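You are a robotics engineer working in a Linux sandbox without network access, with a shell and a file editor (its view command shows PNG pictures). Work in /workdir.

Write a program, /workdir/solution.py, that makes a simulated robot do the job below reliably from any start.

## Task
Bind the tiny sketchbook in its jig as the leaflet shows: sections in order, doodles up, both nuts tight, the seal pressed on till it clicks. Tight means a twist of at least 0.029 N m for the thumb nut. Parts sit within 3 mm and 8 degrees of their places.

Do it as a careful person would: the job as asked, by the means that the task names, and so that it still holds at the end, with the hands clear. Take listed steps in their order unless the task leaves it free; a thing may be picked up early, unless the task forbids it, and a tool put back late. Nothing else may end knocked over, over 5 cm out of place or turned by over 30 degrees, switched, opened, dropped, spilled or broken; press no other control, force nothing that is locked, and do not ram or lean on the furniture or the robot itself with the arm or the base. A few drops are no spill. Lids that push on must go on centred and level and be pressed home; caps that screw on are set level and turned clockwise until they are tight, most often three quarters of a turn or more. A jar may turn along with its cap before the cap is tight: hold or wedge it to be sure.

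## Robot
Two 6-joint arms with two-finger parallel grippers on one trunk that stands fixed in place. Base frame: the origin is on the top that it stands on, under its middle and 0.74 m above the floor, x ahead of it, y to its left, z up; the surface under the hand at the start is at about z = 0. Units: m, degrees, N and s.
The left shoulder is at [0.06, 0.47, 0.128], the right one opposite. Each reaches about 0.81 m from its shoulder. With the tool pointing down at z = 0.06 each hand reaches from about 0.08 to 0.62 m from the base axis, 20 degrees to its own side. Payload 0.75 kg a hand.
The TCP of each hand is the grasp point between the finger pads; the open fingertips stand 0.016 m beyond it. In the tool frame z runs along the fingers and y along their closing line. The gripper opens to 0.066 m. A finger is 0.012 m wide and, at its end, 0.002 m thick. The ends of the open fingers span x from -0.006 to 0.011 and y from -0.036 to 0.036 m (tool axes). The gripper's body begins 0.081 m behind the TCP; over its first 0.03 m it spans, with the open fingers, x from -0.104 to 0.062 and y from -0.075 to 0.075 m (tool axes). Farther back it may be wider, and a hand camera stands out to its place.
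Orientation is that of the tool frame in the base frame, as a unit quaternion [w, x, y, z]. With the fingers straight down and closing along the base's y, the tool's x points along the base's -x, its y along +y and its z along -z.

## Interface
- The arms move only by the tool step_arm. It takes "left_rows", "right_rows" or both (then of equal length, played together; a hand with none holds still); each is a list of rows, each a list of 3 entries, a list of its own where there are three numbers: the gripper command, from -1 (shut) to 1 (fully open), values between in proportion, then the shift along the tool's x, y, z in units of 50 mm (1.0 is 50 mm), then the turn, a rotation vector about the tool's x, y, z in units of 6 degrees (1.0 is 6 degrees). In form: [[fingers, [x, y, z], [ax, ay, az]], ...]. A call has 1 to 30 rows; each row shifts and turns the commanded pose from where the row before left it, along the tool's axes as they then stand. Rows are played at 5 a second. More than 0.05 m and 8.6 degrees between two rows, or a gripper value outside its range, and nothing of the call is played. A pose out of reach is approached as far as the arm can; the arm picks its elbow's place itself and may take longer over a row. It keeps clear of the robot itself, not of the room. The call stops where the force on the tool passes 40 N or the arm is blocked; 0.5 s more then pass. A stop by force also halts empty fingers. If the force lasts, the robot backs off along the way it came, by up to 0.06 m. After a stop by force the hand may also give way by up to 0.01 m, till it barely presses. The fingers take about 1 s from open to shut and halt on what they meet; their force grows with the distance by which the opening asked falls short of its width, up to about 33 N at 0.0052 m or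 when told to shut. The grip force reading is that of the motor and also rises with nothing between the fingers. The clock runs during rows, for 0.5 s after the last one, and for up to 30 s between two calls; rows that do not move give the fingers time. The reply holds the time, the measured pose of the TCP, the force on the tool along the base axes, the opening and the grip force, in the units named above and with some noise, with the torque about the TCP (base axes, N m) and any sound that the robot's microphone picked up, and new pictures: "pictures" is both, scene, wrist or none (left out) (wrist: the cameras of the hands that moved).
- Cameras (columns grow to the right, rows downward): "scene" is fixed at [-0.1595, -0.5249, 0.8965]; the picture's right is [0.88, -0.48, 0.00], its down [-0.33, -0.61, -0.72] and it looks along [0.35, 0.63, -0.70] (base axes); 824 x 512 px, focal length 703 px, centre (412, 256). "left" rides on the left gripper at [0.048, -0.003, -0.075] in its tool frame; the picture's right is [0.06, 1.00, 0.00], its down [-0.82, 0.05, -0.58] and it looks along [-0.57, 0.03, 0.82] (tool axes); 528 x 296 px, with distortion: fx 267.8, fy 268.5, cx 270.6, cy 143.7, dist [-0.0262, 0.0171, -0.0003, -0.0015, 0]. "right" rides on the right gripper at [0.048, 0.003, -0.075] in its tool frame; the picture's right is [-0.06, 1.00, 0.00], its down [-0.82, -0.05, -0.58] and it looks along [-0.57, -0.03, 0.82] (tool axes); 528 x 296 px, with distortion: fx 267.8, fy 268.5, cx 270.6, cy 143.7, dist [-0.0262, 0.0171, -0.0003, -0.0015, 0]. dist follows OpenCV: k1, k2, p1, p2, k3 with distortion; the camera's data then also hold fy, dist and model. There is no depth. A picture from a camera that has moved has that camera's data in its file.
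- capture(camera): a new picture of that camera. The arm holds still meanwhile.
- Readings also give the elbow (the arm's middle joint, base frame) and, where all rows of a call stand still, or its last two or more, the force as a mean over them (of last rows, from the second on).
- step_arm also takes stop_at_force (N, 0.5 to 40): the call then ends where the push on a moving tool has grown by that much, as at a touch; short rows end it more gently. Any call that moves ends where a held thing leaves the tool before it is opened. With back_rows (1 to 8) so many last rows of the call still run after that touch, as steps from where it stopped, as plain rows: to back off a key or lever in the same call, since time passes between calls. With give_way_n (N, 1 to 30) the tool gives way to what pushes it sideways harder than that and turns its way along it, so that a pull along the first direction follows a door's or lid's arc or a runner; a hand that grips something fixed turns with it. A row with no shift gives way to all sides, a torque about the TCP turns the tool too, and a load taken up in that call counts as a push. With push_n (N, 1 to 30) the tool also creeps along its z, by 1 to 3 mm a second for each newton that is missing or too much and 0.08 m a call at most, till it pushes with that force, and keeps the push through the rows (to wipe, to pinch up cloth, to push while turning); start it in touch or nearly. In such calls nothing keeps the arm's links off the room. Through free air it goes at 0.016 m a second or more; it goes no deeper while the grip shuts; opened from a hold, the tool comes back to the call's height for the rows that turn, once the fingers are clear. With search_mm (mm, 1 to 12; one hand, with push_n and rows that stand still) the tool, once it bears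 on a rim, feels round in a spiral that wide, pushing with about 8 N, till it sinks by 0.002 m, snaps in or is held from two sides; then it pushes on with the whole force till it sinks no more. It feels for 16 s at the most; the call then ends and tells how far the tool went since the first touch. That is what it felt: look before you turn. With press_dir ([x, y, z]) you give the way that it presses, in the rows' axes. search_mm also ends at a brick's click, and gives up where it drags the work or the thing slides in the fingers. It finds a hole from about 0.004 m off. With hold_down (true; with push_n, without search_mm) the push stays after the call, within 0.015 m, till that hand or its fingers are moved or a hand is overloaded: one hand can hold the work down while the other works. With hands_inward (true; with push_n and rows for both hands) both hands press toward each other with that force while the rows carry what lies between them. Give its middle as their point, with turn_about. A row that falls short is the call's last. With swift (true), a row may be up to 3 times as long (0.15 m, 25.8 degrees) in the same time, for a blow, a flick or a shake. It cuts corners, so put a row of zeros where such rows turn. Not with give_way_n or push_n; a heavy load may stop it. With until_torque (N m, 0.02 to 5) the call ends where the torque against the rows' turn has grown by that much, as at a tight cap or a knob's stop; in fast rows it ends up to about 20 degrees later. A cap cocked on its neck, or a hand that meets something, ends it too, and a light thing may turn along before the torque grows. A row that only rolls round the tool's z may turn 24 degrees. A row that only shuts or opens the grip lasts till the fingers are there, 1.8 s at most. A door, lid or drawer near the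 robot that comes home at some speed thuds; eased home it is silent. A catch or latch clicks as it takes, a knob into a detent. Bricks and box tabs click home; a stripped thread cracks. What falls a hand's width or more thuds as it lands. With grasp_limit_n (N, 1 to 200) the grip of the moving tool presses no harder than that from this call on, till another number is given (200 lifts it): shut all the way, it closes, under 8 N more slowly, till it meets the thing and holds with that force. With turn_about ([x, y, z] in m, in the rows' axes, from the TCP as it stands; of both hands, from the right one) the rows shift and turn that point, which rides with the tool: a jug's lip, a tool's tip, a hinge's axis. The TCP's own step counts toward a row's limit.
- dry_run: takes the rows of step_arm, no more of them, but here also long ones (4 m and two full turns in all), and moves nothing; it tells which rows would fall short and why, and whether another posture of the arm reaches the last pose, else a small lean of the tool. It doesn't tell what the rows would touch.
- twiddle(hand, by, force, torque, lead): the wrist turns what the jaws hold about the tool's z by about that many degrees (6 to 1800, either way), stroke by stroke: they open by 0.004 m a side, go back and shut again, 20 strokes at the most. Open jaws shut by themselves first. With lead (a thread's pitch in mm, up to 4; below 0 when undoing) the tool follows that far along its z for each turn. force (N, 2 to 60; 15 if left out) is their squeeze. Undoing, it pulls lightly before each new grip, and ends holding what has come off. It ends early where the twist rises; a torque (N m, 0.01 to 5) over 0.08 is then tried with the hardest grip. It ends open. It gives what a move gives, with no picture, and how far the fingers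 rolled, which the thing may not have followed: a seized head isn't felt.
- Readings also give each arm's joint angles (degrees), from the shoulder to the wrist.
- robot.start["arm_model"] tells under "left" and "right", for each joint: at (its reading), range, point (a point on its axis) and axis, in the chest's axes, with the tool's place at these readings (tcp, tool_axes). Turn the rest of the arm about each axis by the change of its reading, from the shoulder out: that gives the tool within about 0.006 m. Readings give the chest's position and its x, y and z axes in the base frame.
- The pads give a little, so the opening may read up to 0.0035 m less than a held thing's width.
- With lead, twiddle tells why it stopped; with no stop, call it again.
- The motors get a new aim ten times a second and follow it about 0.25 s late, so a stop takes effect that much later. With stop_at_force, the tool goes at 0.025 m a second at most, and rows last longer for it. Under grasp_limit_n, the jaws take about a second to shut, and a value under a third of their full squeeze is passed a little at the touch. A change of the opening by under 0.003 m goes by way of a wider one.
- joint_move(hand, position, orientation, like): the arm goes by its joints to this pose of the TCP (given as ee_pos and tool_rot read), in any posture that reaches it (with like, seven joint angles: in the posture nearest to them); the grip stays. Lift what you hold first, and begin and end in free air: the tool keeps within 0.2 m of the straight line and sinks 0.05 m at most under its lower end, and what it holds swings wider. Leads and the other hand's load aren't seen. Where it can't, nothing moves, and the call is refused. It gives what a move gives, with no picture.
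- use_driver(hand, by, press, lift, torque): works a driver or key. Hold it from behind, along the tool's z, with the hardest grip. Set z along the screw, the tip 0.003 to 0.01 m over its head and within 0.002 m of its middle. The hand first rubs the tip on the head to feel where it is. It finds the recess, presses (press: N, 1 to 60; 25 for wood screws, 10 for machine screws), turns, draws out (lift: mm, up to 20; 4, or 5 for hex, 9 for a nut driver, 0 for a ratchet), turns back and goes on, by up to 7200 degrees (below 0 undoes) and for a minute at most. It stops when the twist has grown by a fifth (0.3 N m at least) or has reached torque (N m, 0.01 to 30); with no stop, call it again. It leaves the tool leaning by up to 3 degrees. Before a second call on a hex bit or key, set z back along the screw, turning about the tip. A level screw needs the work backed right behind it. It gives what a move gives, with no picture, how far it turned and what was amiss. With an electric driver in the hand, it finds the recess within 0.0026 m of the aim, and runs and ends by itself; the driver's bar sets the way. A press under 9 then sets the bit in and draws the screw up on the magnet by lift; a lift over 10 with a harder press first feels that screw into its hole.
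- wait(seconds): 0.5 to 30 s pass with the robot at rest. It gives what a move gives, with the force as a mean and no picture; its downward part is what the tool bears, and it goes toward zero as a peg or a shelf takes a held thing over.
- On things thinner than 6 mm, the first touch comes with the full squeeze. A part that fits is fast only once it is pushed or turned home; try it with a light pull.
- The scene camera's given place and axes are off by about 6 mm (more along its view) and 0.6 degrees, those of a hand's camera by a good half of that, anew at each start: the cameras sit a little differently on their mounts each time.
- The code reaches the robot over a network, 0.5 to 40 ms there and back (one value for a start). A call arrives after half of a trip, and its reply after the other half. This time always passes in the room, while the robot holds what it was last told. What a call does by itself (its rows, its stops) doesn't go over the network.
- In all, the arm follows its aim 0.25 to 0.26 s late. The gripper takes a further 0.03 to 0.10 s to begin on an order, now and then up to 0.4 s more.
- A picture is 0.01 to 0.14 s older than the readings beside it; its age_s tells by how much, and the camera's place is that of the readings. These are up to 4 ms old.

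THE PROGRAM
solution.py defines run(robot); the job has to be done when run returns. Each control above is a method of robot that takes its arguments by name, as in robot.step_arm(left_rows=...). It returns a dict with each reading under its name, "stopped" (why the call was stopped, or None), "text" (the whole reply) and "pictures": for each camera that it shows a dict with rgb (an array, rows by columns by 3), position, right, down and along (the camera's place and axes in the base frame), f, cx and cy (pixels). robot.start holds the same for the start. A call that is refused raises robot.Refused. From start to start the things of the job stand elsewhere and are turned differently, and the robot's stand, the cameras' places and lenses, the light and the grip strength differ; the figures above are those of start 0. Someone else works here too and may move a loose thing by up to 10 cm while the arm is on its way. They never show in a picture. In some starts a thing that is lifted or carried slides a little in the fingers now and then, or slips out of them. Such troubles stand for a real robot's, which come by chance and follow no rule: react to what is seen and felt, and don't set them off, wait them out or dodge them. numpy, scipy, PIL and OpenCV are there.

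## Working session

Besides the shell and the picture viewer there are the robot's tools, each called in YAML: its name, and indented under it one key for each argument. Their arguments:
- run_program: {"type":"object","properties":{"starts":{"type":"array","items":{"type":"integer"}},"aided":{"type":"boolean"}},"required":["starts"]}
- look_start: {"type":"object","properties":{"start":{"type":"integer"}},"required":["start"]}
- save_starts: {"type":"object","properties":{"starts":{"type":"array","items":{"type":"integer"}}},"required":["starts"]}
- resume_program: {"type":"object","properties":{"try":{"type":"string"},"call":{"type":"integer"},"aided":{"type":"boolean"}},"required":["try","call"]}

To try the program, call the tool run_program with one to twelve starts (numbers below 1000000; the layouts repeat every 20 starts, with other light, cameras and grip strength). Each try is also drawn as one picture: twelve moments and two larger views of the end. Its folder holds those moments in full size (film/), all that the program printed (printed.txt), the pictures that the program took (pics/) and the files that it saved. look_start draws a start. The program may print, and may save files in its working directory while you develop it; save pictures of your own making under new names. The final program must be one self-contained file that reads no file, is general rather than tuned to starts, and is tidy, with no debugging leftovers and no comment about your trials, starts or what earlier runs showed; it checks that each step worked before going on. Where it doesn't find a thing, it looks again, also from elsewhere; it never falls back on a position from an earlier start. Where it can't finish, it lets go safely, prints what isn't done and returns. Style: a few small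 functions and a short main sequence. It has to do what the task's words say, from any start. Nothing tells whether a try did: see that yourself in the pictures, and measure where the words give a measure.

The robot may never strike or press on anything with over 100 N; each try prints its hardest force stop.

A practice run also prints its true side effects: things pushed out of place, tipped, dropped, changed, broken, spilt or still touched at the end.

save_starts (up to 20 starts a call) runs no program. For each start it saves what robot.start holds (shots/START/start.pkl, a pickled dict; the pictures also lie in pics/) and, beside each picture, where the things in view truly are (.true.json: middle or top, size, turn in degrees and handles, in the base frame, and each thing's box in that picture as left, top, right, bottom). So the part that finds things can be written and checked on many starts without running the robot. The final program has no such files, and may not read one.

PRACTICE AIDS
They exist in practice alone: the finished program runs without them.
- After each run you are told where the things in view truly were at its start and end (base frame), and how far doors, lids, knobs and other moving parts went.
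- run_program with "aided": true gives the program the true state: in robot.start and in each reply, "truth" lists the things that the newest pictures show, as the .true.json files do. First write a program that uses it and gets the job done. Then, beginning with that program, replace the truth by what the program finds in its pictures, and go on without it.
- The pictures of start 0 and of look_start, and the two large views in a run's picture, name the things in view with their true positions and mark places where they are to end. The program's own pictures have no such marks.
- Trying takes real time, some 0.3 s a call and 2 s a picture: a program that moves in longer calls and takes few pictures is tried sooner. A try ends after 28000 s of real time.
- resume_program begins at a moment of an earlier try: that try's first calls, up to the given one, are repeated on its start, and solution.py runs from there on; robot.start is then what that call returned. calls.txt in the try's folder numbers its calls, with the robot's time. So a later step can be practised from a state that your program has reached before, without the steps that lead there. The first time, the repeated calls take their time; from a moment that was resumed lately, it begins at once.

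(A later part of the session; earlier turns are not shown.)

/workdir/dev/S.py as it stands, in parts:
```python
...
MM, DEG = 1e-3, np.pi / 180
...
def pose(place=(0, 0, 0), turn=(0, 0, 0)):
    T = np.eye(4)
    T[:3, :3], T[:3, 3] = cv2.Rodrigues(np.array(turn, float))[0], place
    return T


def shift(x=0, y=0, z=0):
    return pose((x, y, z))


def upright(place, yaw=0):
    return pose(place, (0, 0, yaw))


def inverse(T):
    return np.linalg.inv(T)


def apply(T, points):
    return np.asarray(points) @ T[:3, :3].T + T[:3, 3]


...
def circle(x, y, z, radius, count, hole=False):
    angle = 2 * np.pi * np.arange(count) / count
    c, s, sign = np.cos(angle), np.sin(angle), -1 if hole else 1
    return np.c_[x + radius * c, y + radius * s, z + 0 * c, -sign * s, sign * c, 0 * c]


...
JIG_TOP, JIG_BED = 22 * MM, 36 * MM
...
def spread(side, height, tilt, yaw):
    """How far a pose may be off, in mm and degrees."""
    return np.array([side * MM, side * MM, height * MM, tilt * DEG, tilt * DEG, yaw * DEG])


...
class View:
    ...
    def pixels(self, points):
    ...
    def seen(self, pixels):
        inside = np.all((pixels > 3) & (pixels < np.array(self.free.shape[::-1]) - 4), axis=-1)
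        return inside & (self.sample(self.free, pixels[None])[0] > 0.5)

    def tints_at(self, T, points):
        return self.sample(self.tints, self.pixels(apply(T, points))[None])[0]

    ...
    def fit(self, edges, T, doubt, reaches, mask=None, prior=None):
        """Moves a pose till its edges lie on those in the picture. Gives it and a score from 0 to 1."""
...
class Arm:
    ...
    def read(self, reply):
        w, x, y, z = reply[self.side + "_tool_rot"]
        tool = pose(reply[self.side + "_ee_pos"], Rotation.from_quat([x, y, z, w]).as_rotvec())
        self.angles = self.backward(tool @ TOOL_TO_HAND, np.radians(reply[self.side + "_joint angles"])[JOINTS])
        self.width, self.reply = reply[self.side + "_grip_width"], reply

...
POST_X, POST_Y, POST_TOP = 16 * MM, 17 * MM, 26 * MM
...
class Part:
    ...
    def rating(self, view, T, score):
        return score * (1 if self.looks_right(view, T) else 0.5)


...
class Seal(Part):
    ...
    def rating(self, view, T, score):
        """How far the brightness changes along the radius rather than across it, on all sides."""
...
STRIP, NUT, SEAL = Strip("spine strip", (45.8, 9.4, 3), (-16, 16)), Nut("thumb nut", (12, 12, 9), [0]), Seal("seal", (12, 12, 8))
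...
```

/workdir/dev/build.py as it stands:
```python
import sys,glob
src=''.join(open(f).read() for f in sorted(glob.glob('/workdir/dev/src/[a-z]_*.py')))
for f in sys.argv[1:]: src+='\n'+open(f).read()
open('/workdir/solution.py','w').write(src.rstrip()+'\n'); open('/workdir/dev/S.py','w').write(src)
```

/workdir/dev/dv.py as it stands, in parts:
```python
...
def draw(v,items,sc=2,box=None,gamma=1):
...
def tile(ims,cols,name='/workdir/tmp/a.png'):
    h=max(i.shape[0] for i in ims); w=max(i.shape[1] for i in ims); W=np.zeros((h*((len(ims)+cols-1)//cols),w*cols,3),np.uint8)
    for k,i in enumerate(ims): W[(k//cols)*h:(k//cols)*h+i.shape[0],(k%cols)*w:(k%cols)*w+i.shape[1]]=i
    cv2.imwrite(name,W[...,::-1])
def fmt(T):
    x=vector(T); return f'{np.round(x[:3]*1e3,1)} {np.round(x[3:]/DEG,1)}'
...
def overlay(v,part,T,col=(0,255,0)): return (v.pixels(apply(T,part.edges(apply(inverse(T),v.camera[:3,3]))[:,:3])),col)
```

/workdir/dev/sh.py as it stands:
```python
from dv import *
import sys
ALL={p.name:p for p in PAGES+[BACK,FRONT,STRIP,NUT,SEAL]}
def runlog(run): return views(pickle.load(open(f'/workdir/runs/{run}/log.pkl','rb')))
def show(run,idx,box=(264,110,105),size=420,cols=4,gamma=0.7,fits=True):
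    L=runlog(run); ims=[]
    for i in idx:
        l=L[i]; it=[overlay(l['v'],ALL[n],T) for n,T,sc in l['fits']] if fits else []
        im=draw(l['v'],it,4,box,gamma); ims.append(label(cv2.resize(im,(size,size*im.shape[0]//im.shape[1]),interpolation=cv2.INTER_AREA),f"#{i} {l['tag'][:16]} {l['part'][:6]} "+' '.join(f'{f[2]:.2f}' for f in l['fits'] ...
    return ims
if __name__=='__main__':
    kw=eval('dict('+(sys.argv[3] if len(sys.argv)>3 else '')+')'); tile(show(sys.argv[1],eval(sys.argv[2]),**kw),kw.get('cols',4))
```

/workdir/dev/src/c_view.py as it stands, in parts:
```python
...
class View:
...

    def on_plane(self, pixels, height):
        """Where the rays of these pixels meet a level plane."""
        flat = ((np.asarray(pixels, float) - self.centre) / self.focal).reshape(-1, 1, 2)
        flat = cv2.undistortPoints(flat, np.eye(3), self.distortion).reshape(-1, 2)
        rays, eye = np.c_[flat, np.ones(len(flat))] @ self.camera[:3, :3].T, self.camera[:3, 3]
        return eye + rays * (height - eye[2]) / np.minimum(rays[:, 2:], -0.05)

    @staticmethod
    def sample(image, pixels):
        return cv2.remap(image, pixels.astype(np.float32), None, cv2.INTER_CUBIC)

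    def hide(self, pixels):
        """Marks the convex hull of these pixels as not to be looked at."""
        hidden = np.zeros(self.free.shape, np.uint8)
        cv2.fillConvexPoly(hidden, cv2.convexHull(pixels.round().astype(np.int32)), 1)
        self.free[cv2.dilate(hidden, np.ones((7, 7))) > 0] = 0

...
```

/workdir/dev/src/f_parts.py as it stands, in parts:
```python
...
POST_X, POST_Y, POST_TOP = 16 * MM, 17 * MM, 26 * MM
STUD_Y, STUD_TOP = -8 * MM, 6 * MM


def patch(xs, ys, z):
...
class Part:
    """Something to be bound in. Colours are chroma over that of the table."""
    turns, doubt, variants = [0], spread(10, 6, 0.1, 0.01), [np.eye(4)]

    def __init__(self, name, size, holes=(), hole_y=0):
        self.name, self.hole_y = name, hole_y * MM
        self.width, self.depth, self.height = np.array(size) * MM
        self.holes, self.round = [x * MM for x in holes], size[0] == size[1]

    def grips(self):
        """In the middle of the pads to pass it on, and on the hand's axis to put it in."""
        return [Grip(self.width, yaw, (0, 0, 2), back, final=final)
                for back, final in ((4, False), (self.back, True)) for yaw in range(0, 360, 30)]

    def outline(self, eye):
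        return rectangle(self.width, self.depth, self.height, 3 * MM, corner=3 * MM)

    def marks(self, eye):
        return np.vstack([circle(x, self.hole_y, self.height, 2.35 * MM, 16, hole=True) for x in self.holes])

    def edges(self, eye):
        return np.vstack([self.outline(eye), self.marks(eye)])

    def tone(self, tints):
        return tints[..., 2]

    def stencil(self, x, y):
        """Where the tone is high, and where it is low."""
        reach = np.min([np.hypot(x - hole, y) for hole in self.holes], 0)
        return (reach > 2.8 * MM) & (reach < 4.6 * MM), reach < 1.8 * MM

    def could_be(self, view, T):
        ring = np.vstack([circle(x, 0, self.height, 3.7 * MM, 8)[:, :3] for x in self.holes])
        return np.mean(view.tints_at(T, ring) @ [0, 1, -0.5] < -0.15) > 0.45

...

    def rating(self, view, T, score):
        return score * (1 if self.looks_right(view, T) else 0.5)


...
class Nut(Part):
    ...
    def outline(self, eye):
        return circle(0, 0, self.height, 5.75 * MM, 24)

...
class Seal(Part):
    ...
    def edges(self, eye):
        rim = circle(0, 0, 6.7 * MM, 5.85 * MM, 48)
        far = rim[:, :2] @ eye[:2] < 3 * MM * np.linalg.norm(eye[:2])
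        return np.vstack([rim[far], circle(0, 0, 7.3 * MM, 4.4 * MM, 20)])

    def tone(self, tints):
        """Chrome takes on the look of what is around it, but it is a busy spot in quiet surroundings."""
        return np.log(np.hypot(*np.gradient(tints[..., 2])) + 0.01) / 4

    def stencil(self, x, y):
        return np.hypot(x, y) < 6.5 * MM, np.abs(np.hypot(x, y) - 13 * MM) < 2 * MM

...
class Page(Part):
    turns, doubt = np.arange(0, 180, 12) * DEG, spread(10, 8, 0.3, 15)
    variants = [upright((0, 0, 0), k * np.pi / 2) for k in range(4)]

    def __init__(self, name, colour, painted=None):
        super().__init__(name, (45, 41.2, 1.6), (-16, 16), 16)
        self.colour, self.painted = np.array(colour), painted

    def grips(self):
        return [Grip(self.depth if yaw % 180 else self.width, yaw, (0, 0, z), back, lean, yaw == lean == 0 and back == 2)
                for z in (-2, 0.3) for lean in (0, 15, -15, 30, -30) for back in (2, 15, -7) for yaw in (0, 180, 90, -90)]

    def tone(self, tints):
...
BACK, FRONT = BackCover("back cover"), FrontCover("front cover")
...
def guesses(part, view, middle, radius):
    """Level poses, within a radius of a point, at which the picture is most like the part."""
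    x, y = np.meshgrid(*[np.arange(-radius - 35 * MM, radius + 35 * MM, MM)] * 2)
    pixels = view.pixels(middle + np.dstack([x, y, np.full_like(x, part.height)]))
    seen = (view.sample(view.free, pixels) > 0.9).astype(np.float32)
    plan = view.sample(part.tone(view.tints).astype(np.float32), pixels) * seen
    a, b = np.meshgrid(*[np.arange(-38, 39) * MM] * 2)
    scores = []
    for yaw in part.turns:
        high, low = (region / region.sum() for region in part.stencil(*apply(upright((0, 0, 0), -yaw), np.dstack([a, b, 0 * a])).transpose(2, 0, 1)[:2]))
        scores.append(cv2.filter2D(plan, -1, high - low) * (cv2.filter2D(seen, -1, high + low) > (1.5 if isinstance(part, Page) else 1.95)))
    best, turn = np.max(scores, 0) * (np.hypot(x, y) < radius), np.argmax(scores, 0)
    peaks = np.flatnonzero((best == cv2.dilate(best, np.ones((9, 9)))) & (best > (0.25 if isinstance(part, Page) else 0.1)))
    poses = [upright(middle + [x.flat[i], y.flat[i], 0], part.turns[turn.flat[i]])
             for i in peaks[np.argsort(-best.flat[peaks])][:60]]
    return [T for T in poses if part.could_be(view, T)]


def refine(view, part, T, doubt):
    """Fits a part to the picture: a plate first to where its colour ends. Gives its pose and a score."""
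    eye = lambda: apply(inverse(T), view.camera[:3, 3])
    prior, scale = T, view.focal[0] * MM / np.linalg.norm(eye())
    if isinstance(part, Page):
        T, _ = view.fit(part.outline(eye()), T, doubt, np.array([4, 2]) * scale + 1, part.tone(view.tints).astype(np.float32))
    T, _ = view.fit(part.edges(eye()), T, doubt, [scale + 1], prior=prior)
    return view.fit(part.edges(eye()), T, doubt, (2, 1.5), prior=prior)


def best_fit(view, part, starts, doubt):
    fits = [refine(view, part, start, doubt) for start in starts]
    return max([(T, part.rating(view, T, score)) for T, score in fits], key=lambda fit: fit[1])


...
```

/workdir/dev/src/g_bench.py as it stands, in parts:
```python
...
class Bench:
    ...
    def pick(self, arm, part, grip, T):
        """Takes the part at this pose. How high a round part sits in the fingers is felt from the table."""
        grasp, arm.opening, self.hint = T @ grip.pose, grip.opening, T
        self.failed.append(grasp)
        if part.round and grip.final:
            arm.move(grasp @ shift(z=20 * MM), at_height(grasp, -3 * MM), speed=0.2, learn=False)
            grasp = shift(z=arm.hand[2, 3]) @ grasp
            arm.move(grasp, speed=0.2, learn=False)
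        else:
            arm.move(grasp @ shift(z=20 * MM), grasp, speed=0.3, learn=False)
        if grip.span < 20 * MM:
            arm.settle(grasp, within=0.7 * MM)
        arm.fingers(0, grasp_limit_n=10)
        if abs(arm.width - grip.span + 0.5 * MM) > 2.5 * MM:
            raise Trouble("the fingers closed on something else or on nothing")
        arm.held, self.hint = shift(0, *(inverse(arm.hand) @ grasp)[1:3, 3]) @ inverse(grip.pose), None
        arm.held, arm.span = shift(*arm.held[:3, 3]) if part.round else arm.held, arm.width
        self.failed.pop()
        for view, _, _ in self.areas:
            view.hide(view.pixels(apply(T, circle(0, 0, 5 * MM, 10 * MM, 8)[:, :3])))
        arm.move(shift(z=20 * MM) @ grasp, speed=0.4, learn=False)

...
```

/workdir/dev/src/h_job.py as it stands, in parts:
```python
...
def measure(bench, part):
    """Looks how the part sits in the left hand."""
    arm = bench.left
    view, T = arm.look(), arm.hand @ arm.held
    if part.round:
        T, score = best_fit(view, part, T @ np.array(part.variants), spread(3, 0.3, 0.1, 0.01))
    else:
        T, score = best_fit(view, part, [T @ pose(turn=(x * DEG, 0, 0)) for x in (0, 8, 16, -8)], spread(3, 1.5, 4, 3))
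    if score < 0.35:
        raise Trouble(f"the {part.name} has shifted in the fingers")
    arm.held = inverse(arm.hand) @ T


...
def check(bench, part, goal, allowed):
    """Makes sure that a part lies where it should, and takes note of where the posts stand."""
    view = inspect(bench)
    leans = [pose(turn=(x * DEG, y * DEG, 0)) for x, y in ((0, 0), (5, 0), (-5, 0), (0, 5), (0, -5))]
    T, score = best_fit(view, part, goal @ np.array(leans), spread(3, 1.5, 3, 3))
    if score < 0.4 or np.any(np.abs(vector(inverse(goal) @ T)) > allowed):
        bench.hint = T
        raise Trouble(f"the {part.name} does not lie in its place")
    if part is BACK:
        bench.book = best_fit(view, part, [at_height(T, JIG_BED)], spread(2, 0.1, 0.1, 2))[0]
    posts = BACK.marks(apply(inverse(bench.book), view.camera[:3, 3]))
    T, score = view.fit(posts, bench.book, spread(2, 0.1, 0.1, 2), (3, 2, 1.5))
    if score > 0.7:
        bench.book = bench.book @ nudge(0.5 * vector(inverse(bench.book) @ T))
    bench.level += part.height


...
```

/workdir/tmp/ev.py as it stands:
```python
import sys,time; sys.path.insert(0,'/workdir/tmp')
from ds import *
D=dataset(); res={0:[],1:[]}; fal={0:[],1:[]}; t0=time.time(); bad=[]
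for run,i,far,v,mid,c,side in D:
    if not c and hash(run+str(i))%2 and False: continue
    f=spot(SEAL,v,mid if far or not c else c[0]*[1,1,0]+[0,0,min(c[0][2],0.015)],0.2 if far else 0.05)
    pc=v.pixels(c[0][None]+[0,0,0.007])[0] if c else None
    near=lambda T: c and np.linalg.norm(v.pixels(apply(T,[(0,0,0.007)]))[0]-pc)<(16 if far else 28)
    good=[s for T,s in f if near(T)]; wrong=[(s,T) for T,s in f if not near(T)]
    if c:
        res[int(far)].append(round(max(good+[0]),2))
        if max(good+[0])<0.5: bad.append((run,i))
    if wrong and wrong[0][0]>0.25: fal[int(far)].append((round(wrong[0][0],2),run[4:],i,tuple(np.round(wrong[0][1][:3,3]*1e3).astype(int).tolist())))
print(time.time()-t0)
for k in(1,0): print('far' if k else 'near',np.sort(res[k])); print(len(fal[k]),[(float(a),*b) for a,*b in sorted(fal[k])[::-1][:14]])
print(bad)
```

```bash
cd /workdir/dev; python - <<'E'
s=open('src/f_parts.py').read()
a=s.index('    def tone(self, tints):\n        """Chrome'); b=s.index('    def could_be(self, view, T):\n        dome')
s=s[:a]+'''    def likeness(self, plan, seen, yaw):
        """Chrome takes on the look of what is around it, but its edges run in circles."""
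        slope = np.dot(np.dstack(np.gradient(plan)), [1j, 1])
        way, ring = slope ** 2 / (np.abs(slope) ** 2 + 3e-4), STENCIL[..., 0] + 1j * STENCIL[..., 1]
        ring = np.exp(2j * np.angle(ring)) * (np.abs(np.abs(ring) - 5 * MM) < 2 * MM)
        match = sum(cv2.filter2D(part(way).copy(), -1, part(ring) / np.abs(ring).sum()) for part in (np.real, np.imag))
        return match * cv2.erode(seen, np.ones((17, 17)))

'''+s[b:]
s=s.replace('''    def could_be(self, view, T):
        ring = np.vstack''','''    def likeness(self, plan, seen, yaw):
        """How well the part, turned by yaw, matches each spot of a plan view of the tone."""
        x, y, _ = np.moveaxis(apply(upright((0, 0, 0), -yaw), STENCIL), -1, 0)
        high, low = (region / region.sum() for region in self.stencil(x, y))
        return cv2.filter2D(plan, -1, high - low) * (cv2.filter2D(seen, -1, high + low) > 2 * self.least_seen)

    def could_be(self, view, T):
        ring = np.vstack''',1)
a=s.index('    a, b = np.meshgrid(*[np.arange(-38, 39)'); b=s.index('    best, turn = np.max(scores')
s=s[:a]+'    scores = [part.likeness(plan, seen, yaw) for yaw in part.turns]\n'+s[b:]
s=s.replace("(best > (0.25 if isinstance(part, Page) else 0.1)))","(best > part.least_like))")
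s=s.replace('''    turns, doubt, variants = [0], spread(10, 6, 0.1, 0.01), [np.eye(4)]
''','''    turns, doubt, variants = [0], spread(10, 6, 0.1, 0.01), [np.eye(4)]
    least_seen, least_like = 0.975, 0.1
''')
s=s.replace('''    variants = [upright((0, 0, 0), k * np.pi / 2) for k in range(4)]
''','''    variants = [upright((0, 0, 0), k * np.pi / 2) for k in range(4)]
    least_seen, least_like = 0.75, 0.25
''')
s=s.replace('''STUD_Y, STUD_TOP = -8 * MM, 6 * MM
''','''STUD_Y, STUD_TOP = -8 * MM, 6 * MM
STENCIL = np.dstack([*np.meshgrid(*[np.arange(-38, 39) * MM] * 2), np.zeros((77, 77))])
''')
open('src/f_parts.py','w').write(s)
E
python build.py; python /workdir/tmp/ev.py
```

```text
118.90301370620728
far [0.   0.48 0.49 0.51 0.52 0.55 0.55 0.58 0.59 0.6  0.6  0.61 0.62 0.62 0.63 0.63 0.63 0.64 0.66 0.66 0.67 0.67 0.67 0.74 0.74 0.75 0.77 0.78 0.78 0.82 0.83 0.83 0.84]
99 [(0.96, 'start12', 24, (322, -90, 12)), (0.91, 'start3', 30, (143, 46, 12)), (0.78, 'start12', 25, (253, -69, 13)), (0.77, 'start6', 10, (307, -22, 11)), (0.71, 'start19', 8, (343, 421, 14)), (0.68, 'start24', 9, (353, 445, 13)), (0.65, 'start0', 33, (366, 449, 12)), (0.64, 'start5', 12, (354, 489, 12)), (0.64, 'start3', 13, (393, 433, 12)), (0.64, 'start28', 8, (350, 440, 13)), (0.64, 'start25', 25, (232, -28, 13)), (0.63, 'start6', 13, (344, 424, 12)), (0.63, 'start28', 24, (294, -6, 12)), (0.6, 'start6', 12, (347, 423, 11))]
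near [0.56 0.6  0.63 0.63 0.64 0.66 0.67 0.68 0.71 0.72 0.72 0.72 0.74 0.75 0.75 0.76 0.76 0.76 0.76 0.77 0.78 0.78 0.79 0.8  0.8  0.8  0.81 0.81 0.81 0.81 0.81 0.82 0.82
 0.82 0.82 0.83 0.83 0.83 0.84 0.84 0.84 0.84 0.85 0.85 0.85 0.86 0.86 0.87 0.87 0.91 0.91]
248 [(0.92, 'start6', 63, (312, 128, 15)), (0.89, 'start0', 63, (314, 182, 14)), (0.82, 'start5', 67, (324, 177, 15)), (0.81, 'start37', 34, (444, -217, 14)), (0.76, 'start19', 34, (343, -154, 10)), (0.75, 'start19', 38, (377, -153, 10)), (0.72, 'start25', 13, (354, 494, 14)), (0.71, 'start3', 29, (394, 438, 14)), (0.71, 'start25', 30, (236, -27, 11)), (0.71, 'start25', 12, (355, 494, 14)), (0.71, 'start12', 19, (338, 363, 16)), (0.7, 'start24', 12, (357, 447, 15)), (0.69, 'start37', 13, (363, 380, 13)), (0.68, 'start34', 12, (367, 444, 11))]
[('021_start6', 29), ('010_start21', 24), ('010_start37', 25)]
```

```bash
cd /workdir/dev; cat > /workdir/tmp/z.py <<'E'
import sys; sys.path.insert(0,'/workdir/dev')
from sh import *
ims=[]
for run in('020_start0','021_start0','021_start3','021_start5','021_start6'):
    L=runlog(run); n=0
    for i,l in enumerate(L):
        if 'measure' in l['tag'] and l['part']=='seal' and n<3:
            n+=1; v=l['v']; T=l['fits'][0][1]; H=l['hand']; h=inverse(H)@T
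            out=[]
            for y in(-2,0,2):
                T0=H@shift(0,2*MM+y*MM,h[2,3])
                rim=circle(0,0,6.7*MM,5.85*MM,64)[40:57]
                S,sc=v.fit(rim,T0,np.array([0.1*MM,3*MM,0.1*MM,1e-3,1e-3,1e-3]),(8,4,2,1.5))
                out.append(f'{(inverse(H)@S)[1,3]/MM:.2f} {sc:.2f}')
            print(run,i,np.round(h[:3,3]/MM,2),round(l['fits'][0][2],2),round(SEAL.rating(v,T,0),2),out)
            if n==1:
                c=v.pixels(apply(T,[(0,0,0.005)]))[0]
                im=draw(v,[(v.pixels(apply(S,rim[:,:3])),(255,0,0)),(v.pixels(apply(T,circle(0,0,7.3*MM,4.4*MM,20)[:,:3])),(0,255,0))],6,(c[0],c[1],26),0.55); ims.append(im)
tile(ims,5)
E
python /workdir/tmp/z.py
```

```text
020_start0 24 [ 0.21  1.88 -0.53] 0.52 0.66 ['1.99 0.75', '2.01 0.81', '1.99 0.88']
021_start0 39 [-0.03  1.54 -1.11] 0.58 0.56 ['1.68 0.75', '1.68 0.75', '1.65 0.88']
021_start0 41 [-0.03  1.54 -1.13] 0.51 0.55 ['1.66 0.75', '1.65 0.81', '1.67 0.75']
021_start0 43 [-0.04  1.54 -1.15] 0.52 0.56 ['1.65 0.75', '1.63 0.81', '1.66 0.75']
021_start3 40 [ 0.31  2.56 -1.59] 0.24 0.55 ['2.70 0.57', '2.71 0.39', '2.71 0.57']
021_start5 43 [ 0.02  1.93 -1.24] 0.63 0.6 ['2.10 0.65', '2.06 0.88', '2.10 0.75']
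021_start5 45 [ 1.75  0.43 -1.25] 0.55 0.46 ['1.92 0.37', '2.11 0.69', '2.10 0.75']
021_start5 47 [ 0.14  1.27 -1.26] 0.46 0.7 ['1.33 0.95', '1.33 0.95', '1.33 0.95']
021_start6 39 [-0.02  2.4  -3.03] 0.54 0.63 ['2.51 0.58', '2.49 0.49', '3.20 0.43']
021_start6 41 [ 0.19  1.5  -3.  ] 0.57 0.68 ['2.53 0.58', '2.54 0.58', '3.20 0.57']
021_start6 43 [ 0.02  2.36 -3.04] 0.56 0.65 ['2.51 0.58', '2.49 0.68', '2.50 0.68']
```

View /workdir/tmp/a.png

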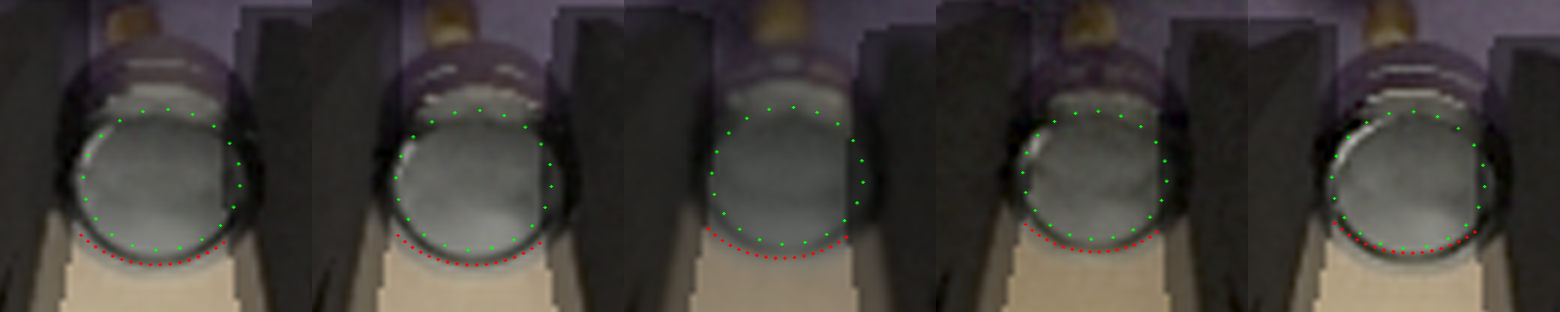

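```bash
cd /workdir/dev; python - <<'E'
s=open('src/f_parts.py').read()
a=s.index('def refine(view, part, T, doubt):'); b=s.index('def best_fit(')
s=s[:a]+s[b:]
s=s.replace("fits = [refine(view, part, start, doubt) for start in starts]","fits = [part.refine(view, start, doubt, start) for start in starts]")
s=s.replace('''    def rating(self, view, T, score):
        return score * (1 if''','''    def refine(self, view, T, doubt, prior):
        """Fits the part to the picture. Gives its pose and a score."""
        T, _ = view.fit(self.edges(view.eye(T)), T, doubt, [view.scale(T) + 1], prior=prior)
        return view.fit(self.edges(view.eye(T)), T, doubt, (2, 1.5), prior=prior)

    def rating(self, view, T, score):
        return score * (1 if''',1)
s=s.replace('''    def edges(self, eye):
        rim = circle(0, 0, 6.7 * MM, 5.85 * MM, 48)
        far = rim[:, :2] @ eye[:2] < 3 * MM * np.linalg.norm(eye[:2])
        return np.vstack([rim[far], circle(0, 0, 7.3 * MM, 4.4 * MM, 20)])
''','''    def outline(self, eye):
        rim = circle(0, 0, 6.5 * MM, 6 * MM, 48)
        return rim[rim[:, :2] @ eye[:2] < 3 * MM * np.linalg.norm(eye[:2])]

    def marks(self, eye):
        return circle(0, 0, 7.3 * MM, 4.4 * MM, 20)

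    def refine(self, view, T, doubt, prior):
        """The groove in its top looks much like its rim; against a coloured ground, the rim is where the grey ends."""
        T, _ = super().refine(view, T, doubt, prior)
        grey = -np.abs(view.tints[..., 1] - 0.06)
        return view.fit(self.outline(view.eye(T)), T, np.minimum(doubt, spread(1, 0.1, 0.1, 0.1)), (3, 2), grey)
''')
s=s.replace('''    def could_be(self, view, T):
        margin = rectangle''','''    def refine(self, view, T, doubt, prior):
        """A plate is first fitted to where its colour ends."""
        reaches, tone = np.array([4, 2]) * view.scale(T) + 1, self.tone(view.tints).astype(np.float32)
        return super().refine(view, view.fit(self.outline(view.eye(T)), T, doubt, reaches, tone)[0], doubt, prior)

    def could_be(self, view, T):
        margin = rectangle''',1)
open('src/f_parts.py','w').write(s)
s=open('src/c_view.py').read()
s=s.replace('''    @staticmethod
    def sample''','''    def eye(self, T):
        """The camera's place in the frame of a pose."""
        return apply(inverse(T), self.camera[:3, 3])

    def scale(self, T):
        """Pixels per millimetre at a pose."""
        return self.focal[0] * MM / np.linalg.norm(self.eye(T))

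    @staticmethod
    def sample''')
open('src/c_view.py','w').write(s)
s=open('src/h_job.py').read()
s=s.replace("posts = BACK.marks(apply(inverse(bench.book), view.camera[:3, 3]))","posts = BACK.marks(view.eye(bench.book))")
s=s.replace("T, score = best_fit(view, part, T @ np.array(part.variants), spread(3, 0.3, 0.1, 0.01))","T, score = best_fit(view, part, [T @ shift(y=y * MM) for y in (0, -2, 2)], spread(3, 0.1, 0.1, 0.01) * [0.1, 1, 1, 1, 1, 1])")
open('src/h_job.py','w').write(s)
s=open('src/g_bench.py').read()
s=s.replace("circle(0, 0, 5 * MM, 10 * MM, 8)","circle(0, 0, part.height / 2, max(part.depth / 2, 10 * MM), 8)")
open('src/g_bench.py','w').write(s)
E
python build.py; cat > /workdir/tmp/z.py <<'E'
import sys; sys.path.insert(0,'/workdir/dev')
from sh import *
ims=[]
for run in('020_start0','021_start0','021_start3','021_start5','021_start6'):
    L=runlog(run); n=0
    for i,l in enumerate(L):
        if 'measure' in l['tag'] and l['part']=='seal' and n<3:
            n+=1; v=l['v']; T=l['fits'][0][1]; H=l['hand']; h=inverse(H)@T
            out=[]
            for y in(-2,0,2):
                T0=H@shift(0,2*MM+y*MM,h[2,3])
                S,sc=best_fit(v,SEAL,[T0@shift(y=y*MM) for y in(0,-2,2)],spread(3, 0.1, 0.1, 0.01) * [0.1, 1, 1, 1, 1, 1])
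                out.append(f'{np.round((inverse(H)@S)[:2,3]/MM,2)} {sc:.2f}')
            print(run,i,np.round(h[:3,3]/MM,2),out)
            if n==1:
                c=v.pixels(apply(T,[(0,0,0.005)]))[0]
                ims.append(draw(v,[overlay(v,SEAL,S,(255,0,0))],6,(c[0],c[1],26),0.55))
tile(ims,5)
E
python /workdir/tmp/z.py; python /workdir/tmp/ev.py | cut -c1-330 | grep -E "^far|^near|^ "
```

```text
020_start0 24 [ 0.21  1.88 -0.53] ['[-0.24  2.49] 0.70', '[-0.24  2.49] 0.70', '[-0.24  2.49] 0.70']
021_start0 39 [-0.03  1.54 -1.11] ['[-0.17  2.14] 0.61', '[-0.17  2.14] 0.61', '[-0.17  2.14] 0.61']
021_start0 41 [-0.03  1.54 -1.13] ['[-0.13  0.43] 0.63', '[0.07 2.18] 0.60', '[0.07 2.18] 0.60']
021_start0 43 [-0.04  1.54 -1.15] ['[-0.13  0.2 ] 0.61', '[0.25 2.29] 0.59', '[0.25 2.29] 0.59']
021_start3 40 [ 0.31  2.56 -1.59] ['[0.06 2.52] 0.55', '[0.   3.34] 0.65', '[0.   3.34] 0.65']
021_start5 43 [ 0.02  1.93 -1.24] ['[-0.01  2.76] 0.65', '[0.03 2.88] 0.65', '[0.03 2.88] 0.65']
021_start5 45 [ 1.75  0.43 -1.25] ['[0.15 0.72] 0.56', '[0.05 2.99] 0.61', '[0.05 2.99] 0.61']
021_start5 47 [ 0.14  1.27 -1.26] ['[0.06 0.08] 0.68', '[0.06 0.08] 0.68', '[0.06 0.08] 0.68']
021_start6 39 [-0.02  2.4  -3.03] ['[-0.08  3.09] 0.65', '[-0.08  3.19] 0.66', '[-0.08  3.19] 0.66']
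021_start6 41 [ 0.19  1.5  -3.  ] ['[-0.02  3.08] 0.68', '[-0.08  3.25] 0.68', '[-0.08  3.25] 0.68']
021_start6 43 [ 0.02  2.36 -3.04] ['[-0.01  3.18] 0.68', '[-0.12  3.21] 0.68', '[-0.12  3.21] 0.68']
far [0.   0.54 0.59 0.59 0.61 0.65 0.67 0.69 0.72 0.72 0.73 0.73 0.73 0.74 0.76 0.76 0.77 0.78 0.78 0.78 0.8  0.81 0.82 0.82 0.83 0.83 0.84 0.84 0.84 0.85 0.86 0.87 0.88]
near [0.54 0.6  0.6  0.61 0.64 0.65 0.65 0.65 0.68 0.7  0.71 0.71 0.72 0.73 0.74 0.75 0.75 0.76 0.76 0.76 0.77 0.79 0.8  0.8  0.8  0.8  0.81 0.81 0.82 0.82 0.82 0.83 0.83
 0.84 0.84 0.84 0.84 0.85 0.85 0.85 0.85 0.85 0.86 0.86 0.86 0.87 0.87 0.88 0.9  0.92 0.93]
```

View /workdir/tmp/a.png

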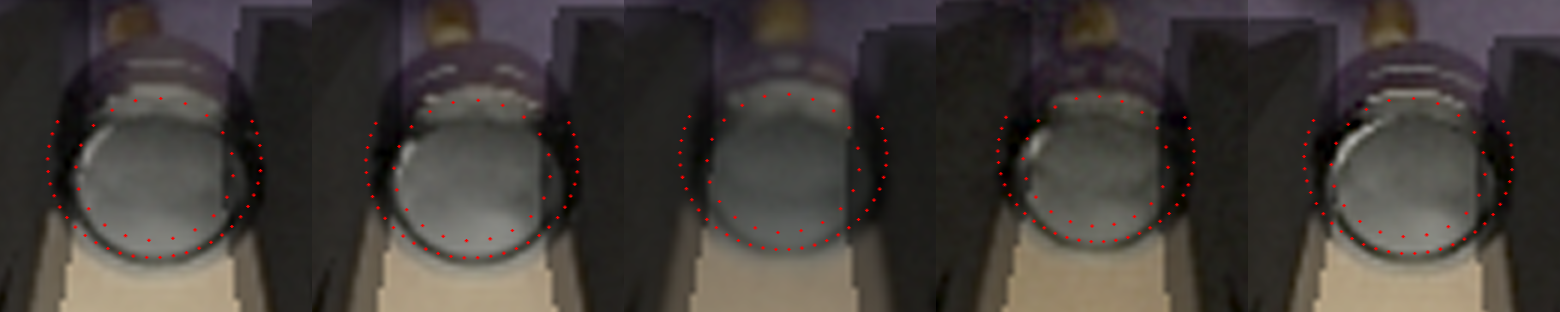

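```bash
cd /workdir/dev; sed -i 's|grey = -np.abs(view.tints\[..., 1\] - 0.06)|grey = -np.abs(view.tints[..., 1] - 0.06) * np.exp(view.tints[..., 2]) * 4|' src/f_parts.py; python build.py; python /workdir/tmp/z.py
```

```text
020_start0 24 [ 0.21  1.88 -0.53] ['[-0.03  1.21] 0.63', '[-0.03  1.21] 0.63', '[-0.03  1.21] 0.63']
021_start0 39 [-0.03  1.54 -1.11] ['[-0.16 -0.5 ] 0.59', '[-0.02  0.96] 0.56', '[-0.02  0.96] 0.56']
021_start0 41 [-0.03  1.54 -1.13] ['[-0.12 -0.52] 0.59', '[0.14 0.84] 0.57', '[0.11 0.85] 0.57']
021_start0 43 [-0.04  1.54 -1.15] ['[-0.12 -0.59] 0.60', '[0.02 0.85] 0.58', '[-0.04  1.04] 0.55']
021_start3 40 [ 0.31  2.56 -1.59] ['[0.06 2.38] 0.53', '[0.   3.96] 0.62', '[0.   3.96] 0.62']
021_start5 43 [ 0.02  1.93 -1.24] ['[0.04 1.25] 0.61', '[0.02 2.59] 0.63', '[0.02 2.59] 0.63']
021_start5 45 [ 1.75  0.43 -1.25] ['[-0.03  1.03] 0.60', '[0.07 3.1 ] 0.62', '[0.07 3.1 ] 0.62']
021_start5 47 [ 0.14  1.27 -1.26] ['[0.12 0.16] 0.69', '[0.12 0.16] 0.69', '[0.12 0.16] 0.69']
021_start6 39 [-0.02  2.4  -3.03] ['[0.17 1.79] 0.64', '[-0.05  3.33] 0.66', '[-0.05  3.33] 0.66']
021_start6 41 [ 0.19  1.5  -3.  ] ['[0.15 1.8 ] 0.63', '[-0.09  3.06] 0.68', '[-0.09  3.06] 0.68']
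021_start6 43 [ 0.02  2.36 -3.04] ['[0.12 1.76] 0.63', '[-0.16  3.29] 0.68', '[-0.16  3.29] 0.68']
```

View /workdir/tmp/a.png

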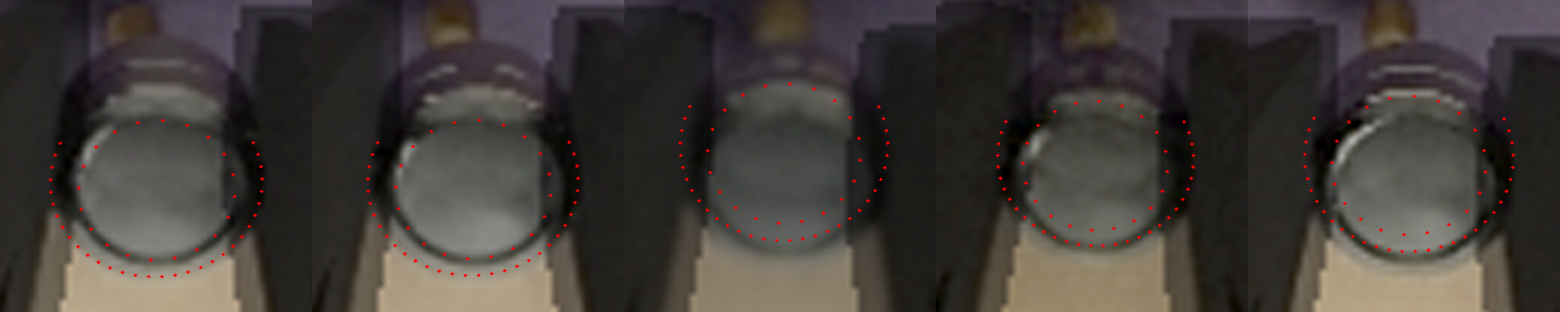

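```bash
cd /workdir/dev; python - <<'E'
s=open('src/f_parts.py').read()
a=s.index('        T, _ = super().refine(view, T, doubt, prior)\n        grey'); b=s.index('    def likeness(self, plan, seen, yaw):\n        """Chrome')
s=s[:a]+'''        grey = -2 * np.abs(view.tints[..., 1] - 0.06) * np.exp(view.tints[..., 2])
        rim, score = view.fit(self.outline(view.eye(T)), T, doubt, np.array([3, 1.5, 0.4]) * view.scale(T) + 1, grey)
        return (rim, score) if score > 0.5 else super().refine(view, T, doubt, prior)

'''+s[b:]
s=s.replace("return rim[rim[:, :2] @ eye[:2] < 3 * MM * np.linalg.norm(eye[:2])]","return rim[rim[:, :2] @ eye[:2] < 1 * MM * np.linalg.norm(eye[:2])]")
open('src/f_parts.py','w').write(s)
E
python build.py; python /workdir/tmp/z.py;  python /workdir/tmp/ev.py | cut -c1-330 | grep -E "^far|^near|^ "
```

```text
020_start0 24 [ 0.21  1.88 -0.53] ['[0.01 1.15] 0.63', '[0.02 1.16] 0.63', '[0.03 1.19] 0.63']
021_start0 39 [-0.03  1.54 -1.11] ['[0.09 0.83] 0.58', '[0.11 0.84] 0.58', '[0.06 0.92] 0.57']
021_start0 41 [-0.03  1.54 -1.13] ['[-0.12 -0.52] 0.59', '[0.1  0.77] 0.58', '[0.1  0.77] 0.58']
021_start0 43 [-0.04  1.54 -1.15] ['[-0.12 -0.59] 0.60', '[0.13 0.8 ] 0.58', '[0.1  0.87] 0.57']
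021_start3 40 [ 0.31  2.56 -1.59] ['[0.03 2.32] 0.51', '[0.   3.96] 0.62', '[0.   3.96] 0.62']
021_start5 43 [ 0.02  1.93 -1.24] ['[-0.02  1.24] 0.61', '[-0.02  1.24] 0.61', '[0.   1.26] 0.61']
021_start5 45 [ 1.75  0.43 -1.25] ['[0.07 1.09] 0.62', '[0.07 1.09] 0.62', '[0.1  0.81] 0.58']
021_start5 47 [ 0.14  1.27 -1.26] ['[0.05 0.12] 0.69', '[0.05 0.12] 0.69', '[0.05 0.12] 0.69']
021_start6 39 [-0.02  2.4  -3.03] ['[0.06 1.74] 0.64', '[0.08 1.75] 0.64', '[0.07 1.77] 0.63']
021_start6 41 [ 0.19  1.5  -3.  ] ['[0.03 1.79] 0.62', '[0.03 1.79] 0.62', '[0.04 1.78] 0.62']
021_start6 43 [ 0.02  2.36 -3.04] ['[0.03 1.77] 0.63', '[0.03 1.77] 0.63', '[0.03 1.77] 0.63']
far [0.   0.48 0.5  0.51 0.53 0.53 0.53 0.55 0.59 0.6  0.61 0.62 0.64 0.65 0.66 0.67 0.68 0.68 0.72 0.75 0.76 0.77 0.79 0.8  0.82 0.83 0.83 0.84 0.84 0.84 0.85 0.88 0.89]
near [0.53 0.6  0.62 0.64 0.65 0.66 0.69 0.7  0.72 0.72 0.73 0.74 0.74 0.74 0.75 0.75 0.76 0.76 0.76 0.77 0.77 0.77 0.78 0.78 0.79 0.79 0.8  0.8  0.8  0.8  0.8  0.8  0.81
 0.82 0.82 0.82 0.83 0.83 0.84 0.84 0.85 0.85 0.85 0.86 0.87 0.87 0.87 0.88 0.89 0.91 0.94]
```

View /workdir/tmp/a.png

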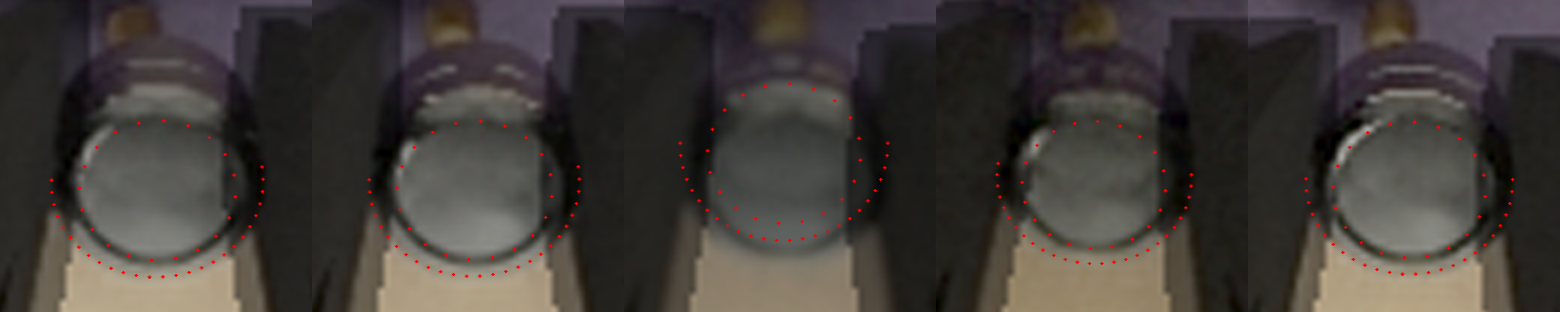

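```bash
cd /workdir/dev; cat > /workdir/tmp/z2.py <<'E'
import sys; sys.path.insert(0,'/workdir/dev')
from sh import *
for run,i in(('021_start3',40),('021_start6',39),('021_start0',39)):
    l=runlog(run)[i]; v=l['v']; H=l['hand']; h=inverse(H)@l['fits'][0][1]
    grey = -2 * np.abs(v.tints[..., 1] - 0.06) * np.exp(v.tints[..., 2])
    pts=np.array([[0,y*MM,h[2,3]+6.5*MM] for y in np.arange(0,-8,-0.5)])
    print(np.round(v.sample(grey,v.pixels(apply(H,pts))[None])[0],2)); print(np.round(v.tints_at(H,pts)[:,1],2))
    for y in(-1,1,3,5):
        T=H@shift(0,y*MM,h[2,3]); S,sc=v.fit(SEAL.outline(v.eye(T)),T,spread(3, 0.1, 0.1, 0.01) * [0.1, 1, 1, 1, 1, 1],np.array([3, 1.5, 0.4]) * v.scale(T) + 1,grey)
        print(np.round((inverse(H)@S)[:2,3]/MM,2),round(sc,2),end=';')
    print(v.seen(v.pixels(apply(S,SEAL.outline(v.eye(S))[:,:3]))).astype(int))
E
python /workdir/tmp/z2.py
```

```text
[-0.02 -0.02 -0.01 -0.02 -0.02 -0.05 -0.1  -0.17 -0.23 -0.29 -0.31 -0.33 -0.34 -0.35 -0.37 -0.39]
[ 0.03  0.03  0.04  0.04  0.03 -0.01 -0.08 -0.11 -0.14 -0.18 -0.2  -0.21 -0.21 -0.21 -0.23 -0.24]
[0.18 2.14] 0.67;[0.16 2.16] 0.61;[0.   2.36] 0.35;[0.03 2.38] 0.37;[0 0 0 0 0 0 0 0 1 1 1 1 1 1 1 1 1 1 1 1 0 0 0 0 0 0]
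[-0.02 -0.02 -0.03 -0.03 -0.03 -0.03 -0.08 -0.15 -0.24 -0.35 -0.43 -0.46 -0.47 -0.48 -0.49 -0.51]
[ 0.04  0.04  0.03  0.03  0.04  0.03 -0.04 -0.11 -0.12 -0.17 -0.2  -0.22 -0.22 -0.22 -0.23 -0.23]
[0.08 1.76] 0.59;[0.05 1.78] 0.57;[0.04 1.8 ] 0.52;[0.01 1.83] 0.62;[0 0 0 0 0 0 0 0 1 1 1 1 1 1 1 1 1 1 1 1 1 0 0 0 0 0]
[-0.04 -0.04 -0.04 -0.05 -0.06 -0.06 -0.05 -0.05 -0.09 -0.18 -0.3  -0.43 -0.51 -0.53 -0.53 -0.54]
[ 0.01  0.02  0.02  0.01  0.01  0.01  0.02  0.01 -0.05 -0.09 -0.13 -0.18 -0.22 -0.24 -0.24 -0.24]
[0.08 0.8 ] 0.61;[0.09 0.89] 0.64;[0.08 0.91] 0.56;[0.01 1.01] 0.4;[0 0 0 0 0 0 0 0 0 1 1 1 1 1 1 1 1 1 1 1 1 1 0 0 0 0 0]
```

```bash
cd /workdir/dev; python - <<'E'
def sub(f,a,b,n=1):
    s=open(f).read(); assert s.count(a)>=1,(f,a); open(f,'w').write(s.replace(a,b) if n==0 else s.replace(a,b,n))
sub('src/f_parts.py','return (rim, score) if score > 0.5 else','return (rim, score) if score > 0.3 else')
sub('src/f_parts.py','grey = -2 * np.abs','grey = -3 * np.abs')
sub('src/h_job.py','T, score = best_fit(view, part, [T @ shift(y=y * MM) for y in (0, -2, 2)], spread(3, 0.1, 0.1, 0.01) * [0.1, 1, 1, 1, 1, 1])','T, score = best_fit(view, part, [T], spread(3, 0.1, 0.1, 0.01) * [0.1, 1, 1, 1, 1, 1])')
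E
python build.py; sed -i 's/\[T0@shift(y=y\*MM) for y in(0,-2,2)\]/[T0]/' /workdir/tmp/z.py; python /workdir/tmp/z.py;  python /workdir/tmp/ev.py | cut -c1-330 | grep -E "^far|^near|^ "; sed -n '/^def dip/,$p' src/h_job.py | head -5
```

```text
020_start0 24 [ 0.21  1.88 -0.53] ['[0.02 1.16] 0.63', '[0.03 1.18] 0.63', '[0.03 1.19] 0.63']
021_start0 39 [-0.03  1.54 -1.11] ['[0.11 0.84] 0.58', '[0.06 0.92] 0.57', '[0.06 0.92] 0.57']
021_start0 41 [-0.03  1.54 -1.13] ['[0.09 0.78] 0.58', '[0.1  0.77] 0.58', '[0.11 0.83] 0.57']
021_start0 43 [-0.04  1.54 -1.15] ['[0.13 0.8 ] 0.58', '[0.1  0.85] 0.57', '[0.1  0.87] 0.57']
021_start3 40 [ 0.31  2.56 -1.59] ['[0.19 2.14] 0.49', '[0.01 2.33] 0.52', '[0.03 2.4 ] 0.53']
021_start5 43 [ 0.02  1.93 -1.24] ['[-0.02  1.24] 0.61', '[0.   1.26] 0.61', '[-0.02  1.27] 0.61']
021_start5 45 [ 1.75  0.43 -1.25] ['[0.07 1.09] 0.62', '[0.1  0.78] 0.57', '[0.1  0.81] 0.58']
021_start5 47 [ 0.14  1.27 -1.26] ['[0.   0.08] 0.68', '[0.05 0.12] 0.69', '[0.08 0.23] 0.70']
021_start6 39 [-0.02  2.4  -3.03] ['[0.08 1.75] 0.64', '[0.07 1.77] 0.63', '[0.02 1.81] 0.63']
021_start6 41 [ 0.19  1.5  -3.  ] ['[0.03 1.79] 0.62', '[0.04 1.78] 0.62', '[0.06 1.79] 0.62']
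021_start6 43 [ 0.02  2.36 -3.04] ['[0.03 1.8 ] 0.63', '[0.03 1.77] 0.63', '[0.03 1.85] 0.63']
far [0.   0.45 0.53 0.56 0.59 0.6  0.6  0.62 0.64 0.66 0.68 0.69 0.7  0.74 0.74 0.74 0.76 0.77 0.79 0.79 0.82 0.83 0.84 0.84 0.84 0.84 0.84 0.84 0.85 0.85 0.88 0.89 0.89]
near [0.53 0.59 0.6  0.62 0.64 0.65 0.66 0.69 0.7  0.7  0.72 0.72 0.72 0.73 0.74 0.74 0.75 0.75 0.76 0.76 0.76 0.77 0.77 0.77 0.78 0.78 0.8  0.8  0.8  0.8  0.81 0.81 0.82
 0.82 0.82 0.82 0.83 0.83 0.83 0.84 0.84 0.85 0.85 0.86 0.87 0.87 0.88 0.89 0.91 0.92 0.94]
def dip(bench, part, tip, depth):
    """Lowers a round part over the tip of a pin. Where it only bears on the tip, it is tried a little aside."""
    arm = bench.left
    for x, y in ((0, 0), (0, 0.9), (0, -0.9), (0.9, 0), (-0.9, 0)):
        enter(bench, part, tip @ shift(x * MM, y * MM), depth)
```

```bash
cd /workdir/dev; grep -E "^  book|check.*strip" ../runs/014_start0/log.txt | tail -7; cat > /workdir/tmp/z.py <<'E'
import sys; sys.path.insert(0,'/workdir/dev')
from sh import *
ims=[]; book=upright((0.3114,0.2031,JIG_BED),1.6*DEG)
L=runlog('014_start0'); i0=[i for i,l in enumerate(L) if 'check' in l['tag'] and 'strip' in l['part']][0]
for l in (L[i0],runlog('020_start0')[13],runlog('020_start0')[30]):
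    v=l['v']; it=[]
    S,sc=best_fit(v,STRIP,[book@shift(0,POST_Y,15.2*MM)],spread(2,0.1,0.1,2)); print('strip',fmt(inverse(book)@S),round(sc,2),[np.round(apply(inverse(book)@S,(x,0,0))[:2]/MM,2) for x in STRIP.holes]); it.append(overlay(v,STRIP,S))
    for k in(0,1):
        e=np.split(BACK.marks(v.eye(book)),2)[k]; out=[]
        for dx,dy in((0,0),(1,0),(0,1),(-1,0),(0,-1)):
            T,sc=v.fit(e,book@shift(dx*MM,dy*MM),spread(2,0.01,0.01,0.01),(4,3,2,1.5)); out.append(f'{np.round((inverse(book)@T)[:2,3]/MM,2)} {sc:.2f}')
            if dx==dy==0: it.append((v.pixels(apply(T,e[:,:3])),(255,0,0)))
        print(k,*out)
    c=v.pixels(apply(book,[(0,POST_Y,0.02)]))[0]
    ims.append(draw(v,it,6,(c[0],c[1],75),0.8)[:520])
tile(ims,2)
E
python /workdir/tmp/z.py
```

```text
#59 look left inspect/check/thread/install spine strip t=539
strip [ 0.9 16.8 15.2] [ 0. -0. -0.] 0.76 [array([-15.05,  16.82]), array([16.95, 16.79])]
0 [ 0.56 -1.01] 0.67 [ 0.63 -0.96] 0.72 [ 0.71 -0.27] 0.43 [-3.16 -0.76] 0.40 [ 0.57 -1.  ] 0.78
1 [ 1.1  -1.02] 0.43 [ 1.1  -1.03] 0.58 [0.76 1.  ] 0.20 [0.21 0.08] 0.40 [ 1.11 -1.03] 0.63
strip [-0.1 17.  15.2] [ 0.  -0.  -0.9] 0.49 [array([-16.09,  17.27]), array([15.9 , 16.76])]
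0 [-0.11 -0.57] 0.63 [-0.1  -0.57] 0.63 [-0.11 -0.51] 0.43 [-0.16 -0.57] 0.58 [-0.2  -0.61] 0.54
1 [0.21 0.74] 0.20 [0.21 0.81] 0.25 [0.27 0.81] 0.29 [-0.99  0.08] 0.29 [0.32 0.73] 0.31
strip [ 0.5 17.1 15.2] [ 0.   0.  -0.2] 0.49 [array([-15.51,  17.19]), array([16.49, 17.06])]
0 [ 0.4  -0.84] 0.49 [ 0.4  -0.82] 0.78 [0.14 0.35] 0.29 [ 0.4  -0.83] 0.58 [ 0.35 -0.86] 0.49
1 [0.52 0.66] 0.10 [0.58 0.63] 0.15 [0.56 0.65] 0.20 [-0.54 -0.19] 0.37 [-0.63 -0.36] 0.17
```

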